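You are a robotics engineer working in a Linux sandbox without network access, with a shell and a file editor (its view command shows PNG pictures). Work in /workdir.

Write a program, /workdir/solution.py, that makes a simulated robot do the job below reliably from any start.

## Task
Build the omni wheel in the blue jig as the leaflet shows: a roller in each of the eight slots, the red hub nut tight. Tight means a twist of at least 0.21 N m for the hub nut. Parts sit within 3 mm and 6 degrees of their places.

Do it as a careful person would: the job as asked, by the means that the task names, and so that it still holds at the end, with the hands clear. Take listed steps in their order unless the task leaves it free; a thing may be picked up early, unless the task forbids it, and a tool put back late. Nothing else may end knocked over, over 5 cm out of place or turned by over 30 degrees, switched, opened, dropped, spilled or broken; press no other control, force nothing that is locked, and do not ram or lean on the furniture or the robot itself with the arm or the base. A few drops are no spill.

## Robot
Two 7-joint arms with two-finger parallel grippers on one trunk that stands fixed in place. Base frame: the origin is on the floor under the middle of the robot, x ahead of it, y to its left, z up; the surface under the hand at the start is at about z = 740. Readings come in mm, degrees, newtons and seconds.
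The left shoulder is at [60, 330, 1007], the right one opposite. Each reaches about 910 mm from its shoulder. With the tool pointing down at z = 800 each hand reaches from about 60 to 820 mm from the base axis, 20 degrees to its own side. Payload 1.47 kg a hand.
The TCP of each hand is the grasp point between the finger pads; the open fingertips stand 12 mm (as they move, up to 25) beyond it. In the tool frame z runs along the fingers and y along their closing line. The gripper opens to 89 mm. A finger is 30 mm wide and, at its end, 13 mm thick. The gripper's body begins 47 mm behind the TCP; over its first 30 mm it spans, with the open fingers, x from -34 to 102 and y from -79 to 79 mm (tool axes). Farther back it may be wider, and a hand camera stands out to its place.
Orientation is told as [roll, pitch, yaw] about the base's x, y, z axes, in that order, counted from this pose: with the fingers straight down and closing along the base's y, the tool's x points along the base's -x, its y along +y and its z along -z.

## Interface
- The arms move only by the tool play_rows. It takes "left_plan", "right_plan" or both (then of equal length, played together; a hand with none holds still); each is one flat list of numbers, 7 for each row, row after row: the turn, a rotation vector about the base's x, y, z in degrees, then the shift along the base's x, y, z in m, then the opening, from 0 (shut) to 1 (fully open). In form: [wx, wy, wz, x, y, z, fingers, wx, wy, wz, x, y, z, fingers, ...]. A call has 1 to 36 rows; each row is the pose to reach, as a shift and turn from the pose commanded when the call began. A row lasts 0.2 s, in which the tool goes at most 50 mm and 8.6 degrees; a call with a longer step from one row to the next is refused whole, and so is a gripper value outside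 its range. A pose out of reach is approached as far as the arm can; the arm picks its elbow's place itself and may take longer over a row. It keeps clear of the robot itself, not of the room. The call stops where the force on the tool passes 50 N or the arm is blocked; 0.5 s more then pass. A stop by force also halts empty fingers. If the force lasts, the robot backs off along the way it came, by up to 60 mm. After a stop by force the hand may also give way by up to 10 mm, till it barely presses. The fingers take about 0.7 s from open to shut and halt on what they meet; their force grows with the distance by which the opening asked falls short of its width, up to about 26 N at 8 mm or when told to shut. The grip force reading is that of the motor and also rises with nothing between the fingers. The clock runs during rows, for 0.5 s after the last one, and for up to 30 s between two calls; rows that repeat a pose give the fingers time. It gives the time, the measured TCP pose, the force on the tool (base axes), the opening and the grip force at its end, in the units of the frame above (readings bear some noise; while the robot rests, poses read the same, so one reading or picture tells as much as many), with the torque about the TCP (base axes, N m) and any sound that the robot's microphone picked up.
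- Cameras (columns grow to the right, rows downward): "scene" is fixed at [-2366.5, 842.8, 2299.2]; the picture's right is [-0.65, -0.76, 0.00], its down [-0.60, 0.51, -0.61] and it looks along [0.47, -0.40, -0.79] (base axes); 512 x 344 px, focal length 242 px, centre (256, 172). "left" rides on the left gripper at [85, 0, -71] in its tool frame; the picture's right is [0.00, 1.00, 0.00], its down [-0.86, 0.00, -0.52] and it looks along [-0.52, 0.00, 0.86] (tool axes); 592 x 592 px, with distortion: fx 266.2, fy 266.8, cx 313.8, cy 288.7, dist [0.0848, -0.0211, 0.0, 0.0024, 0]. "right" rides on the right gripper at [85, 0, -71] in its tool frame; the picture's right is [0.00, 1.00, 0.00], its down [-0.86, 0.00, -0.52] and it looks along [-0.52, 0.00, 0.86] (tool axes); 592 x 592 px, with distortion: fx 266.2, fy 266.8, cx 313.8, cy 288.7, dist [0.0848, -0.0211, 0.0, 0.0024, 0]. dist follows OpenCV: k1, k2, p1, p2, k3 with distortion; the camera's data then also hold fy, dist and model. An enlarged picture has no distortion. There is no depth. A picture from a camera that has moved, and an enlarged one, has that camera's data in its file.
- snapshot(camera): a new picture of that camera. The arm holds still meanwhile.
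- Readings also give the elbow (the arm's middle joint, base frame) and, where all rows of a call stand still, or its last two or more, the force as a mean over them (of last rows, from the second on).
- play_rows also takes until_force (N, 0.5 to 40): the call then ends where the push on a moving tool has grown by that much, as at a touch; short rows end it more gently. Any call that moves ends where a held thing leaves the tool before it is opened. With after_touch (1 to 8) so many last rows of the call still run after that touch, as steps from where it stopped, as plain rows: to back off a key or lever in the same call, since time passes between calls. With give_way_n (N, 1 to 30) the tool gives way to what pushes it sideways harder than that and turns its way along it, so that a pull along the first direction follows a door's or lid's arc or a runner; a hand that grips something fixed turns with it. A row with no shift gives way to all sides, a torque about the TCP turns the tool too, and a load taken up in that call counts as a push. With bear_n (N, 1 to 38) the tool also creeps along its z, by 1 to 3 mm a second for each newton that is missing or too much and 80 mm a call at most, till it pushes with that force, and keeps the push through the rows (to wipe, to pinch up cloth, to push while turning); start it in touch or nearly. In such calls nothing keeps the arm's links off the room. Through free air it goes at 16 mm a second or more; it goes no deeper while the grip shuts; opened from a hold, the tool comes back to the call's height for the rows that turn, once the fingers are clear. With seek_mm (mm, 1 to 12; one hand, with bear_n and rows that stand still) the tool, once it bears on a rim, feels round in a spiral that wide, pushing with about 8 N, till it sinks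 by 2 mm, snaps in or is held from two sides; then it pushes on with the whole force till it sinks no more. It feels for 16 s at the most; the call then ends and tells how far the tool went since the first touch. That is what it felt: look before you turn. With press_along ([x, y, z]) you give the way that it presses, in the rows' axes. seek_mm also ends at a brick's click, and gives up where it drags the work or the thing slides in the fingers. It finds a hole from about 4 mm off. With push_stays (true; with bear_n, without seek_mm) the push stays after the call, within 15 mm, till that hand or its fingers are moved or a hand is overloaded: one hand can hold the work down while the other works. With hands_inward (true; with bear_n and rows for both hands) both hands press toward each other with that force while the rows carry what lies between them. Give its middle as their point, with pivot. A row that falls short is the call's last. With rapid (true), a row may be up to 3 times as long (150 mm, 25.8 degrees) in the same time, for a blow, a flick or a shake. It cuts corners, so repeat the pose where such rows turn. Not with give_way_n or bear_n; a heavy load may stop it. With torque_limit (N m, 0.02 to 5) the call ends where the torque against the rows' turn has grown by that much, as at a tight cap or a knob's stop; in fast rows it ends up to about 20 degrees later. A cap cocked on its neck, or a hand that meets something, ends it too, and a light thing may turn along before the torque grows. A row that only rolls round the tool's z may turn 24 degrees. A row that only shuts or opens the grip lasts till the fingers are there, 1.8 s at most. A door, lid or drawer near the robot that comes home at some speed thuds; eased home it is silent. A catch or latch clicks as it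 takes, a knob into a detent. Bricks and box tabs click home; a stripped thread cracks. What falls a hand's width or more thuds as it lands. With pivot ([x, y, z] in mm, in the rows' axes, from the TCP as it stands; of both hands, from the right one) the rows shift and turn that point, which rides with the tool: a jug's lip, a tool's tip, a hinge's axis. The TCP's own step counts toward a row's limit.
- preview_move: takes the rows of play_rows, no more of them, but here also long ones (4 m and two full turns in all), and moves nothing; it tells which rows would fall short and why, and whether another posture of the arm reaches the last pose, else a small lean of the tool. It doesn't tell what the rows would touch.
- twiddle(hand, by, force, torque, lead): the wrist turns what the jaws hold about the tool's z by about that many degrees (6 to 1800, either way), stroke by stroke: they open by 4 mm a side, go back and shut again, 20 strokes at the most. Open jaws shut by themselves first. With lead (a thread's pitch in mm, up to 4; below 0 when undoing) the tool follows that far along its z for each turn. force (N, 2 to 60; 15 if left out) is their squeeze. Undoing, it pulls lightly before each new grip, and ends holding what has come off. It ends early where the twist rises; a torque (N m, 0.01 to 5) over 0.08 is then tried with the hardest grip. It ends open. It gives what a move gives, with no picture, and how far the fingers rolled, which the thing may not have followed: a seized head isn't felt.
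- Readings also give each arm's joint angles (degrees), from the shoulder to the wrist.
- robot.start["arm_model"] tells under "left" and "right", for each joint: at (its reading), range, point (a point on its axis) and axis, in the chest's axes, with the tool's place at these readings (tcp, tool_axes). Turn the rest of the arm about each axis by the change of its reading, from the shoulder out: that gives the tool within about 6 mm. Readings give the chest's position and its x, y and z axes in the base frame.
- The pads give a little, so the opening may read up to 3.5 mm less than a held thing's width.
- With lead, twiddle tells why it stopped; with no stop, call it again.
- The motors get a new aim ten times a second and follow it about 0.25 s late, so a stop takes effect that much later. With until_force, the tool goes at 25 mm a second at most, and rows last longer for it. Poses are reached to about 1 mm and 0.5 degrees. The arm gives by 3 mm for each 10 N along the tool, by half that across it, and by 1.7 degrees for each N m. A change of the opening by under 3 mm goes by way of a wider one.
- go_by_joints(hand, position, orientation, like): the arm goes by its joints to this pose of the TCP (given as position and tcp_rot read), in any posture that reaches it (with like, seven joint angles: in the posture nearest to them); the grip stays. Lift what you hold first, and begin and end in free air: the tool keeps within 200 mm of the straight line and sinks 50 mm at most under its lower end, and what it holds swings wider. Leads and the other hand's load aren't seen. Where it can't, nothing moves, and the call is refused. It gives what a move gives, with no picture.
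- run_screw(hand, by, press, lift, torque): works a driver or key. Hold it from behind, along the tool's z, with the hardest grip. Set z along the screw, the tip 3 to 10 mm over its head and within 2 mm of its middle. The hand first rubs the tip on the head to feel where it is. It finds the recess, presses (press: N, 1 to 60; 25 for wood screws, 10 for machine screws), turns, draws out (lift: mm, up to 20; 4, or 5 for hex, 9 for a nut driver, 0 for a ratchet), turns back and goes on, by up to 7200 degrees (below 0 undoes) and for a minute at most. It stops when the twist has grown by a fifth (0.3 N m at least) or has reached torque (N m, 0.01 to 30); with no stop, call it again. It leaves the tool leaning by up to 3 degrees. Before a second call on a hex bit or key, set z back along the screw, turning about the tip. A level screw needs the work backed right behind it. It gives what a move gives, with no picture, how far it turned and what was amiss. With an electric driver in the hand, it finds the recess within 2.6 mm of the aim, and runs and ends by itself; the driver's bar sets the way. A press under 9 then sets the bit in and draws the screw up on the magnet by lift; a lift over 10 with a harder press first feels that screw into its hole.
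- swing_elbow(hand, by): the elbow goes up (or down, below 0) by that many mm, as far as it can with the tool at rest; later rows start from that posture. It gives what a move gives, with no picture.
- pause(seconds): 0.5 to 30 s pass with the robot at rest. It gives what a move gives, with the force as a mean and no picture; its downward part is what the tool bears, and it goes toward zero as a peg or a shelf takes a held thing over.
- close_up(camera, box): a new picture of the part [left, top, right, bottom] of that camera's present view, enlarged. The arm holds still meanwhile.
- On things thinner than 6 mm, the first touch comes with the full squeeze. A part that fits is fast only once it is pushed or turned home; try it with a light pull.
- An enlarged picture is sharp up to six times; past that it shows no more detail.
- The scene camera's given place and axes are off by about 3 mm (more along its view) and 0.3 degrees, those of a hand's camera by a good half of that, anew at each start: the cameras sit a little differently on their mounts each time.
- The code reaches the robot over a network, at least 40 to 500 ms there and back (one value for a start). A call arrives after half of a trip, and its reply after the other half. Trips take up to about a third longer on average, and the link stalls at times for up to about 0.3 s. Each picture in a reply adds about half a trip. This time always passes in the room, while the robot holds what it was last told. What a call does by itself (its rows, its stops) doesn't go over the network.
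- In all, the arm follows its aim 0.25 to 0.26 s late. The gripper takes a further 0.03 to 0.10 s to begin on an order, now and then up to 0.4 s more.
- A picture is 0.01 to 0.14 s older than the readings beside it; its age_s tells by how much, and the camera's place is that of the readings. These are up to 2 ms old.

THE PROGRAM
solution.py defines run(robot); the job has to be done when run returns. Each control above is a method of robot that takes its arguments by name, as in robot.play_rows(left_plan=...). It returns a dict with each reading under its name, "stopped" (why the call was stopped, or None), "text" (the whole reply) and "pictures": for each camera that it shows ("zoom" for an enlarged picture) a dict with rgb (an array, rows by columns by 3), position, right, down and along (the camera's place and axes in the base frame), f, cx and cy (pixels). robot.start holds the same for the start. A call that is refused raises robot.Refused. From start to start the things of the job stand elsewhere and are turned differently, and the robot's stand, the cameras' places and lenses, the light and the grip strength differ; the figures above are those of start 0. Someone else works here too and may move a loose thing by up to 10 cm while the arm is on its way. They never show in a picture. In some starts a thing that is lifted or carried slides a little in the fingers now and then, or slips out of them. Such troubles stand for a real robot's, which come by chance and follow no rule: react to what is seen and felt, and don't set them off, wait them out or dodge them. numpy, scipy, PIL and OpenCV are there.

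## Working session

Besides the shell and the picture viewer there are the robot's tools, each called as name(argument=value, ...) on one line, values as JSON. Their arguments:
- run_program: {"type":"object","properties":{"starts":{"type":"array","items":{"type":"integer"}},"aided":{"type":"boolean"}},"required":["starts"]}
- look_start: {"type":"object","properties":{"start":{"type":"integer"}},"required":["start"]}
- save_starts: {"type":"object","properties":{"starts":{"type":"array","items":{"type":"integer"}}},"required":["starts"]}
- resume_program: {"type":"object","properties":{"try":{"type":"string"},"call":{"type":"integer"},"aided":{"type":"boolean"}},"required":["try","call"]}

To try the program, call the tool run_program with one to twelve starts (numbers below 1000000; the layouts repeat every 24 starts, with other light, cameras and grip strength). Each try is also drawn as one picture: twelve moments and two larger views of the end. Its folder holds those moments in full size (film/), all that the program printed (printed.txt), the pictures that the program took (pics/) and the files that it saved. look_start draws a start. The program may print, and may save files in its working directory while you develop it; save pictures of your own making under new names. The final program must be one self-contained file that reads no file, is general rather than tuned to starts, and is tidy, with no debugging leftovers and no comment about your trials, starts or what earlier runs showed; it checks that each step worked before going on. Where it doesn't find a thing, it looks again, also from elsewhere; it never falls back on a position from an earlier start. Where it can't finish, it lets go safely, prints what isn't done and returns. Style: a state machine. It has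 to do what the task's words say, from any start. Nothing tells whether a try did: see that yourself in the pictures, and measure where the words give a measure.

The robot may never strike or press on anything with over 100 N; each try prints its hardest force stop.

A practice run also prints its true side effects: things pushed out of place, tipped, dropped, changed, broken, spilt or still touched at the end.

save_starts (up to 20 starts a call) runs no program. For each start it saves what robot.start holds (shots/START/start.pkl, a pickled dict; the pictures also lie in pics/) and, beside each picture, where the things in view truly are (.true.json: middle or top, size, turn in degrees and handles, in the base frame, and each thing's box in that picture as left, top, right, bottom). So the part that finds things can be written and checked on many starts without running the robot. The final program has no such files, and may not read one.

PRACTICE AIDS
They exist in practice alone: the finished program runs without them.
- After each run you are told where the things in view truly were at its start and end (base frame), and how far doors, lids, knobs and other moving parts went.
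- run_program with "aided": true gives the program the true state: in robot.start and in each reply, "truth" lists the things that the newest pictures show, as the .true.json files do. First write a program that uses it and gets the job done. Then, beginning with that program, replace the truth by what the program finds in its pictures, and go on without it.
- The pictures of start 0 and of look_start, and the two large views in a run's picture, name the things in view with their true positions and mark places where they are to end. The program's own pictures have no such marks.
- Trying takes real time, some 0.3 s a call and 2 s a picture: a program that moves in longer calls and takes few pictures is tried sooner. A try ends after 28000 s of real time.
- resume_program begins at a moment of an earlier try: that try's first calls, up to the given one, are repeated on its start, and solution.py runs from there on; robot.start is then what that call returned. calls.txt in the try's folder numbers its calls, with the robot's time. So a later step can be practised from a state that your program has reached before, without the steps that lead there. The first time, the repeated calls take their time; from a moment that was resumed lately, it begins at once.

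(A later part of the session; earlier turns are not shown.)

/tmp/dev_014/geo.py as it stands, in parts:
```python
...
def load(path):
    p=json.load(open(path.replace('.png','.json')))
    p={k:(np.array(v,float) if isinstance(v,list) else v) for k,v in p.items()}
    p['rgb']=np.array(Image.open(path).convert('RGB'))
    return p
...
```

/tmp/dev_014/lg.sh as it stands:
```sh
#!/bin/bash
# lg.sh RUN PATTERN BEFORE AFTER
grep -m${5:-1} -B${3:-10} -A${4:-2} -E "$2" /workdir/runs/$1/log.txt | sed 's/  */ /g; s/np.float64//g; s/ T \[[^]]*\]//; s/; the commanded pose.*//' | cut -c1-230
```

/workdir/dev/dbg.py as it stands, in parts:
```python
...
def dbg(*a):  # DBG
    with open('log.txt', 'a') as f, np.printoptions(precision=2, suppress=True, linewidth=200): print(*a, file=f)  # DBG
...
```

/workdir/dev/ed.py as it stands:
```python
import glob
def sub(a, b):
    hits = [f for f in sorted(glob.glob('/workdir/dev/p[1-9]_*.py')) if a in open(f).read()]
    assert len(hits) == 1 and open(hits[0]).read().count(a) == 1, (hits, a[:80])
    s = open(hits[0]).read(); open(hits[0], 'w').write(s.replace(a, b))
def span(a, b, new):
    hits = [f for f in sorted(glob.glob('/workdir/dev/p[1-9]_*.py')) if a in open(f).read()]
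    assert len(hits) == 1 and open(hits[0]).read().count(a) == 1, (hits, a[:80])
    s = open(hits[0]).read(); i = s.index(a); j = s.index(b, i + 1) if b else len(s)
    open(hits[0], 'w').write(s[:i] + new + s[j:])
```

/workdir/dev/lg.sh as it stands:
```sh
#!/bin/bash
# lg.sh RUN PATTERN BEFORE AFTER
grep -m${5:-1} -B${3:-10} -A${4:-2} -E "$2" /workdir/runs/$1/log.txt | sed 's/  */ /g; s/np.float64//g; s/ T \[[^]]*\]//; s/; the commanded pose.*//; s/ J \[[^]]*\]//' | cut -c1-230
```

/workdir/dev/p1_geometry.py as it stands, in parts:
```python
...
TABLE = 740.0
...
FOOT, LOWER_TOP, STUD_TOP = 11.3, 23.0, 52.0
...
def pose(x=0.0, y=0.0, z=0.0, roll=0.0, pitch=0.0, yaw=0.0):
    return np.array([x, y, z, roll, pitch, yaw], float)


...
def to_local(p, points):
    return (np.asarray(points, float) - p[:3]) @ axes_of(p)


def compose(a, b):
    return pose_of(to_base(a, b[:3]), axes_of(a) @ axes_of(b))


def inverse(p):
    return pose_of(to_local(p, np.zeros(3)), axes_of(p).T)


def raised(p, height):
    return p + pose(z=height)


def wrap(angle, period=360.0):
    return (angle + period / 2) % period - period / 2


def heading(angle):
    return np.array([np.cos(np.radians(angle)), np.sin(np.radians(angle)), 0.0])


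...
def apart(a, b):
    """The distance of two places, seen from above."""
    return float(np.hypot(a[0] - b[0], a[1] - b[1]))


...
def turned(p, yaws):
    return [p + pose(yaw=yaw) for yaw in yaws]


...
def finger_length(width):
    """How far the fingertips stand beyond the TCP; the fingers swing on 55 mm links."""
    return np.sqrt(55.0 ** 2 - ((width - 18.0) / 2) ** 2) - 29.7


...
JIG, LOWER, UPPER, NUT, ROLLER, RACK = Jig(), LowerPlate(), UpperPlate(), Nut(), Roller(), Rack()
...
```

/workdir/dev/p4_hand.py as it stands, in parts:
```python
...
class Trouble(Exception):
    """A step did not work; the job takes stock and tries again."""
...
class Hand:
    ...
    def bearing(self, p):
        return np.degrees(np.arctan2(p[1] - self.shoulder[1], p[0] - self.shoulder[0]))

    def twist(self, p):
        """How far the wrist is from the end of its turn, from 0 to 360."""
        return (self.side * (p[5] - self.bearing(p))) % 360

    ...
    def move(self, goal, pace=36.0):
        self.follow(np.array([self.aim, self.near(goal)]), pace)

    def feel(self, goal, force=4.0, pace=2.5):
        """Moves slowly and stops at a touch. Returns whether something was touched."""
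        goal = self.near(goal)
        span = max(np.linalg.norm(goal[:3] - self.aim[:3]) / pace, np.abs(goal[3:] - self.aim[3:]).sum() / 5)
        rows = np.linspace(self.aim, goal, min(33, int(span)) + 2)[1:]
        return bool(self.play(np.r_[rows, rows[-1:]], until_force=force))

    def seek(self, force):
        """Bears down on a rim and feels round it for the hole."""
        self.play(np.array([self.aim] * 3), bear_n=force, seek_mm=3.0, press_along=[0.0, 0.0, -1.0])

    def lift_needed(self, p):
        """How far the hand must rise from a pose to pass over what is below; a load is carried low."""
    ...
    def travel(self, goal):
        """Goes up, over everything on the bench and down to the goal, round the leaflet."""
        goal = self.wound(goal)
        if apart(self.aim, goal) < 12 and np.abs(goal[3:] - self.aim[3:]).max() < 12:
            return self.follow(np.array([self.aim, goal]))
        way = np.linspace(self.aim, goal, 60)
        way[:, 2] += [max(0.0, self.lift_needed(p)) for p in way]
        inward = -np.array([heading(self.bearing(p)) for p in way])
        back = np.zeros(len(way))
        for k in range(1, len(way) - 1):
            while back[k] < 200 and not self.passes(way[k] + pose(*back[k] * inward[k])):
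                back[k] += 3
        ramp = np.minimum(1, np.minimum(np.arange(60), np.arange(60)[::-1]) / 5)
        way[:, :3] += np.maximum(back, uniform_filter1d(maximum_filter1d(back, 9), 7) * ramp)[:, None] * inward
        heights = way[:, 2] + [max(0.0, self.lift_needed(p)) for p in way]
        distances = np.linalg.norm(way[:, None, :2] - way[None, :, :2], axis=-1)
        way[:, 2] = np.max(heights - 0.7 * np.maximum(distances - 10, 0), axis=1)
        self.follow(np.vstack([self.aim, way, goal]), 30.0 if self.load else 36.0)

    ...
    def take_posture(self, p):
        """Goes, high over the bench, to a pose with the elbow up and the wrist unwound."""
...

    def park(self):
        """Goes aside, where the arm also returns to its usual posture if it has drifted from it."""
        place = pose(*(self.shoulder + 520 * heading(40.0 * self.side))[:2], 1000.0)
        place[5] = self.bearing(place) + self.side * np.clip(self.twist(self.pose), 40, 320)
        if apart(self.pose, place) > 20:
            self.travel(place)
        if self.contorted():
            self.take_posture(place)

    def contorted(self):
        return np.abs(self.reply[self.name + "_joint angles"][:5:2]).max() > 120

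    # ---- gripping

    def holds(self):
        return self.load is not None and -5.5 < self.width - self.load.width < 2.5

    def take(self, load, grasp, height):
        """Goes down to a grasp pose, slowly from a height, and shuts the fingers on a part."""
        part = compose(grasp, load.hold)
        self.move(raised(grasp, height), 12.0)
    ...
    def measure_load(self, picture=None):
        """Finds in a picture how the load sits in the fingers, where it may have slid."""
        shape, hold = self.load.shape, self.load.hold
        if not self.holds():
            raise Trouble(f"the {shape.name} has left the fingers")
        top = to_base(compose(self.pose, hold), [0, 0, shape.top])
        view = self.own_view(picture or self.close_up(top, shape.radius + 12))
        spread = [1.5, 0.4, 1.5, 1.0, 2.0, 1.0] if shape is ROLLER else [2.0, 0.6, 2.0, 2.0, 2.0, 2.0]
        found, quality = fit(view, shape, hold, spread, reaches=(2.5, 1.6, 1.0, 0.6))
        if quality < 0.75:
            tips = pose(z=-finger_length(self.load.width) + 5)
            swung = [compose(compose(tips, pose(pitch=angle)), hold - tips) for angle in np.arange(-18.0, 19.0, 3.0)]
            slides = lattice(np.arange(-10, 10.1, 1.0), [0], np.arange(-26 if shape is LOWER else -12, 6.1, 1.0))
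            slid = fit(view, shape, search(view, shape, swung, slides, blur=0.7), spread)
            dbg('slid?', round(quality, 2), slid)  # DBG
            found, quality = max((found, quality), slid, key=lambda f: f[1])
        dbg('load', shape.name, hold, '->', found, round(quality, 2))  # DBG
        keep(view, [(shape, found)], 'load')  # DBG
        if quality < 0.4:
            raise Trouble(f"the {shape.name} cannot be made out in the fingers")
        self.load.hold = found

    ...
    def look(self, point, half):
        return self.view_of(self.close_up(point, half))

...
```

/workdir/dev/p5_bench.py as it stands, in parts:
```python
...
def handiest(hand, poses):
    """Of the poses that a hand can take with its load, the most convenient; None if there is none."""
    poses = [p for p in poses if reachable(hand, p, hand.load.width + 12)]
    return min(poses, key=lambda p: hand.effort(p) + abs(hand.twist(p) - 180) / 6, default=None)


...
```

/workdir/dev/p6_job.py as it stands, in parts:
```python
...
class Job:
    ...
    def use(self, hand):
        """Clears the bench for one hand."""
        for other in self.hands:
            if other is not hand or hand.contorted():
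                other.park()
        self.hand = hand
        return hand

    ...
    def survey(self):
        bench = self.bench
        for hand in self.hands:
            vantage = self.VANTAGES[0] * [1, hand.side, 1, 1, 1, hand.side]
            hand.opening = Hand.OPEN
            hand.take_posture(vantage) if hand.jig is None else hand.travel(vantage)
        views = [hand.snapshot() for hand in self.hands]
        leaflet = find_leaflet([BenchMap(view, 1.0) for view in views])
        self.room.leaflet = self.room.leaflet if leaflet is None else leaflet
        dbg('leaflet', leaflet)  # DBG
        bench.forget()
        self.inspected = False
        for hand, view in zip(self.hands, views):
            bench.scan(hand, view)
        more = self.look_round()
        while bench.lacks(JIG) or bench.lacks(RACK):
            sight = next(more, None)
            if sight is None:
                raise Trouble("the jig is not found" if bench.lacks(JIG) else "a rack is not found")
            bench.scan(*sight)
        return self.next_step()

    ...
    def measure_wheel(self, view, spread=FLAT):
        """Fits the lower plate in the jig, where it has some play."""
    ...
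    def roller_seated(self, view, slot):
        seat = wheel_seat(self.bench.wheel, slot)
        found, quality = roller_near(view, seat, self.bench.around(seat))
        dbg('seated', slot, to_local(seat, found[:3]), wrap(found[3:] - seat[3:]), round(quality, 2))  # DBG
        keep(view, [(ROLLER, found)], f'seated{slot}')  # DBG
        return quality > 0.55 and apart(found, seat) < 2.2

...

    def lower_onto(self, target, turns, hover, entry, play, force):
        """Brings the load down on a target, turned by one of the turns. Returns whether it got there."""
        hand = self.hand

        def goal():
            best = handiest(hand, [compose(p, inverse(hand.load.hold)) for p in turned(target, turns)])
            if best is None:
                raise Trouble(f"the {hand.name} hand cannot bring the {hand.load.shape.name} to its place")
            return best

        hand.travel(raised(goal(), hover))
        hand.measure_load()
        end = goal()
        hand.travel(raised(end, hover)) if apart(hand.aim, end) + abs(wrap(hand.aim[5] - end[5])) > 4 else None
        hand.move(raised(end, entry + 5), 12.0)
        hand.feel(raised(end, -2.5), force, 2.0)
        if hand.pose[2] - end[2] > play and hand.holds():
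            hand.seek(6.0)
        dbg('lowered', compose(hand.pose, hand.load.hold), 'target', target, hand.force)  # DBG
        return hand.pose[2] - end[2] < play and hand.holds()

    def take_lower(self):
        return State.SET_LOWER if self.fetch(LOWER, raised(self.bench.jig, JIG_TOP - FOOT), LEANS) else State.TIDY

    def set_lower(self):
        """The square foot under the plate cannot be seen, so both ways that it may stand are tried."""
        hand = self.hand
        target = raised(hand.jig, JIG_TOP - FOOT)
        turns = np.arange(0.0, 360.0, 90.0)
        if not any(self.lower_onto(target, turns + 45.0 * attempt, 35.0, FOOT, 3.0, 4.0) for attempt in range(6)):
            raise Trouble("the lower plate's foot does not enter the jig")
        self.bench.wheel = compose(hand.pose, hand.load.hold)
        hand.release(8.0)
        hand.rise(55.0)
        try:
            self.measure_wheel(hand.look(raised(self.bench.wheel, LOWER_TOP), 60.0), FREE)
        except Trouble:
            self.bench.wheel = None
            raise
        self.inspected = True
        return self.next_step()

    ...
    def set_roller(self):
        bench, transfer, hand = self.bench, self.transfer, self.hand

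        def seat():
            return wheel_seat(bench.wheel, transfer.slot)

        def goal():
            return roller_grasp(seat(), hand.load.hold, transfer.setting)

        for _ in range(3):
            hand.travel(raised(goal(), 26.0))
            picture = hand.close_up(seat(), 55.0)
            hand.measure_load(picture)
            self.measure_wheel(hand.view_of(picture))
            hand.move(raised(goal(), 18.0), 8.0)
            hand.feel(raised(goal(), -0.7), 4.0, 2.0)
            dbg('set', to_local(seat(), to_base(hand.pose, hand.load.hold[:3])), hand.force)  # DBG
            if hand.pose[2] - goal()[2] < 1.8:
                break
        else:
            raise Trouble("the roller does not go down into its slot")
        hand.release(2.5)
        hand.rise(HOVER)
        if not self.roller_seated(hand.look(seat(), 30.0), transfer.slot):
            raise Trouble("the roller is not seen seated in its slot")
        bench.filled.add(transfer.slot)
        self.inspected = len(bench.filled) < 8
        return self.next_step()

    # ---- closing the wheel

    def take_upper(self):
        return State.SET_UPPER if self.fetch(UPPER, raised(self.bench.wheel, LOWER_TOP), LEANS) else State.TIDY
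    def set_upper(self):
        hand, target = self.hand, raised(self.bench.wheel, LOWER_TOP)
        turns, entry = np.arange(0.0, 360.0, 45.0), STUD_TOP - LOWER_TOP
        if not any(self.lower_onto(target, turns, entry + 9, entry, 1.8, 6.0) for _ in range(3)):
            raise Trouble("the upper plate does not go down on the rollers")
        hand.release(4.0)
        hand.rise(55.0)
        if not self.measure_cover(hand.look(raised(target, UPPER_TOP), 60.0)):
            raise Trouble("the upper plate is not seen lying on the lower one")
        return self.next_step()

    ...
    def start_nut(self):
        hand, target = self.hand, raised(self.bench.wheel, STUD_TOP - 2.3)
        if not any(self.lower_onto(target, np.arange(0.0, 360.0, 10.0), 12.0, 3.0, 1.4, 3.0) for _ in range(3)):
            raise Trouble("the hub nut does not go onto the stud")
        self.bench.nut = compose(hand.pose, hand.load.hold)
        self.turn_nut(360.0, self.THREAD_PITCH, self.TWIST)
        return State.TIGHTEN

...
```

View /tmp/m.png

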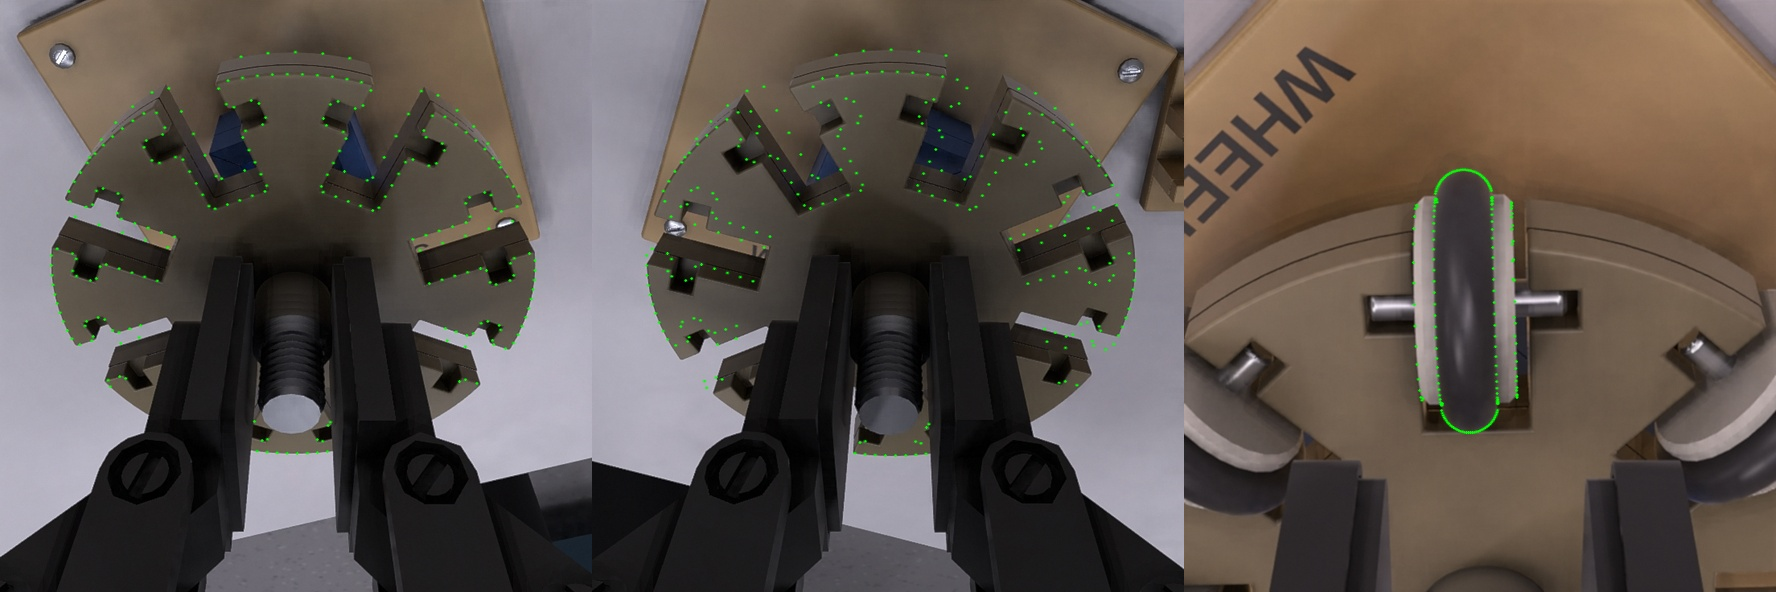

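```bash
cd /workdir; python - <<'EOF'
import sys; sys.path.insert(0,'dev')
from ed import *
span("    def park(self):", "    # ---- gripping", '''    def park(self):
        place = pose(*(self.shoulder + 560 * heading(38.0 * self.side))[:2], 1000.0)
        place[5] = self.bearing(place) + self.side * np.clip(self.twist(self.pose), 90, 270)
        if apart(self.pose, place) > 20:
            self.travel(place)
        self.settle()

    def settled(self):
        """Whether the arm is in its usual posture, with the upper arm forward and the elbow up."""
        swing, lean, roll = self.reply[self.name + "_joint angles"][:3]
        return -40 < swing < 95 and lean > 3 and abs(roll) < 65

    def settle(self):
        if not self.settled():
            self.take_posture(self.aim)

''')
sub('''        way = np.linspace(self.aim, goal, 60)
        way[:, 2] += [max(0.0, self.lift_needed(p)) for p in way]
        inward = -np.array([heading(self.bearing(p)) for p in way])
''', '''        way = np.linspace(self.aim, goal, 60)
        way[:, 2] += [max(0.0, self.lift_needed(p)) for p in way]
        inward = -np.array([heading(self.bearing(p)) for p in way])
        radii = np.array([apart(p, self.shoulder) for p in way])
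        way[:, :3] -= np.maximum(0, np.linspace(*np.minimum(radii[[0, -1]], 560), 60) - radii)[:, None] * inward
''')
sub("if other is not hand or hand.contorted():", "if other is not hand or not hand.settled():")
sub('''            hand.take_posture(vantage) if hand.jig is None else hand.travel(vantage)
''', '''            if hand.pose[2] < TABLE + 220:
                hand.travel(vantage)
                hand.settle()
            else:
                hand.take_posture(vantage)
''')
span("            tips = pose(z=-finger_length(self.load.width) + 5)", "            slides = ", '''            tips = pose(z=5 - finger_length(self.load.width))
            spins = [pose()] if shape is ROLLER else turned(pose(), np.arange(-0.5, 0.5, 1 / 9) * shape.period)
            swung = [compose(compose(tips + pose(pitch=angle), hold - tips), spin)
                     for angle in np.arange(-18.0, 19.0, 3.0) for spin in spins]
''')
span("    def lower_onto(self", "    def take_lower", '''    def lower_onto(self, target, turns, hover, entry, seeking):
        """Brings the load down on a target, turned by one of the turns. Returns how far above it that ended.

        The load is measured at the hover height; from the entry height on it may meet something.
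        """
        hand = self.hand

        def goal():
            best = handiest(hand, [compose(p, inverse(hand.load.hold)) for p in turned(target, turns)])
            if best is None:
                raise Trouble(f"the {hand.name} hand cannot bring the {hand.load.shape.name} to its place")
            return best

        hand.travel(raised(goal(), hover))
        hand.measure_load()
        end = goal()
        if apart(hand.aim, end) + abs(wrap(hand.aim[5] - end[5])) > 4:
            hand.travel(raised(end, hover))
        hand.move(raised(end, entry + 5), 12.0)
        hand.feel(raised(end, -2.5), 4.0, 2.0)
        if seeking and hand.pose[2] > end[2] + 2.0 and hand.holds():
            hand.seek(6.0)
        if end[2] + 1.5 < hand.pose[2] < end[2] + entry - 2.5 and hand.holds():
            hand.feel(raised(hand.aim, end[2] - 2.5 - hand.aim[2]), 8.0, 2.0)
        dbg('lowered', compose(hand.pose, hand.load.hold), 'target', target, hand.force)  # DBG
        if not hand.holds():
            raise Trouble(f"the {hand.load.shape.name} has left the fingers")
        return hand.pose[2] - end[2]

''')
sub("        if not any(self.lower_onto(target, turns + 45.0 * attempt, 35.0, FOOT, 3.0, 4.0) for attempt in range(6)):",
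    "        if not any(self.lower_onto(target, turns + 45.0 * k, 35.0, FOOT, seeking=k > 1) < 3.0 for k in range(6)):")
sub("        if not any(self.lower_onto(target, turns, entry + 9, entry, 1.8, 6.0) for _ in range(3)):",
    "        if not any(self.lower_onto(target, turns, entry + 9, entry, seeking=k > 0) < 1.8 for k in range(3)):")
sub("        if not any(self.lower_onto(target, np.arange(0.0, 360.0, 10.0), 12.0, 3.0, 1.4, 3.0) for _ in range(3)):",
    "        turns = np.arange(0.0, 360.0, 10.0)\n        if not any(self.lower_onto(target, turns, 12.0, 3.0, seeking=False) < 1.4 for _ in range(4)):")
sub('''        if not self.roller_seated(hand.look(seat(), 30.0), transfer.slot):
            raise Trouble("the roller is not seen seated in its slot")
        bench.filled.add(transfer.slot)
''', '''        bench.filled.add(transfer.slot)
        view = hand.look(seat(), 50.0)
        self.measure_wheel(view)
        if not self.roller_seated(view, transfer.slot):
            bench.filled.remove(transfer.slot)
            raise Trouble("the roller is not seen seated in its slot")
''')
sub("        return quality > 0.55 and apart(found, seat) < 2.2", "        return quality > 0.55 and np.all(np.abs(to_local(seat, found[:3])[:2]) < [2.0, 2.6])")
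EOF
grep -h "^seated" runs/016_start*/log.txt | sed 's/[][]/ /g' | awk '{q=$NF; r=($3<0?-$3:$3); l=($4<0?-$4:$4); if(q>0.55){n++; if(r>mr)mr=r; if(l>ml)ml=l; if(mq==""||q<mq)mq=q; if(q<0.75) print} else {if(q>me)me=q; m++}} END{print n,"seated max radial",mr,"lat",ml,"minq",mq,";",m,"empty maxq",me}'; grep -h "^wheel" runs/016_start*/log.txt | awk '{print $NF}' | sort | head -5 | tr '\n' ' '; grep -h "^load" runs/016_start*/log.txt | awk '{print $NF, $2}' | sort | head -12 | tr '\n' ';'; dev/lg.sh 016_start4 TROUBLE 4 0;  grep -E "^scan.*upper" runs/016_start4/log.txt | sed 's/  */ /g'
```

```text
seated 3  -0.1  -0.72 -0.     -0.61  0.   -0.08  0.7
seated 4  -0.02  0.72 -0.22   -0.08 -0.   -0.26  0.74
seated 7  -0.09  0.02 -0.18   -0.5  0.   0.5  0.72
seated 1  -1.15 -1.04  0.01   -3.    0.    0.21  0.65
seated 4   0.12 -0.24 -0.27    1.07 -0.    0.4   0.66
seated 5   0.14  0.13 -0.27    2.58 -0.    0.62  0.66
seated 6   0.56  0.48 -0.22   -0.   0.   0.2  0.7
seated 7   0.02 -0.75 -0.3    -1.21  0.   -0.23  0.67
seated 1  -0.28  0.47 -0.06   -1.86  0.   -0.06  0.73
seated 3  -0.66 -0.98  0.     -2.79 -0.    0.21  0.59
seated 7  -0.69 -0.74 -0.2    -1.04 -0.   -0.32  0.69
seated 0   0.17  0.15 -0.15    0.5  -0.    0.75  0.73
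seated 1  -0.28 -0.37 -0.3    -0.14  0.   -0.1   0.7
seated 2  -0.43 -0.74  0.     -2.06 -0.   -0.77  0.74
seated 4  -0.43 -0.35 -0.18   -1.54  0.    0.19  0.74
seated 6  -0.23 -0.53 -0.17    0.8  -0.    0.56  0.74
91 seated max radial 1.16 lat 2.47 minq 0.59 ; 17 empty maxq 0.33
0.66 0.66 0.67 0.67 0.7 0.36 lower;0.74 lower;0.82 lower;0.83 lower;0.85 lower;0.85 lower;0.85 lower;0.85 roller;0.86 lower;0.86 lower;0.86 upper;0.86 upper; #181 443.0 l [618.5 130.3 773. 0. 0.1 189.9] err [-0.3 0.1 -0. -0. 0.2 -0.2] F [ 0.3 0.5 -0.1] w 31.8 
 #182 444.9 l [618.4 130.3 788. 0. 0.2 189.8] err [ 0.1 0.2 0.1 -0. 0.1 -0.1] F [ 0.5 1.4 -1.1] w 31.8 
STATE SET_UPPER 182
 #183 447.9 l [679.9 -0.2 856.7 -0. 0.3 148.4] err [-23.8 43. -3. 0.2 -0.3 14.6] F [-1.2 -1.3 -1.1] w 0.0 ['stopped in row 8 (left hand): the held thing left the tool
TROUBLE the left arm did not get through: stopped in row 8 (left hand): the held thing left the tool
scan left upper plate [610.07 132.51] [615.36 131.94 741.74 -0. 0. 40.93] [0.57, 0.9]
scan left upper plate [616.01 126.6 ] [621.64 126.56 741.4 0. -0. -0.8 ] [0.59, 0.94]
```

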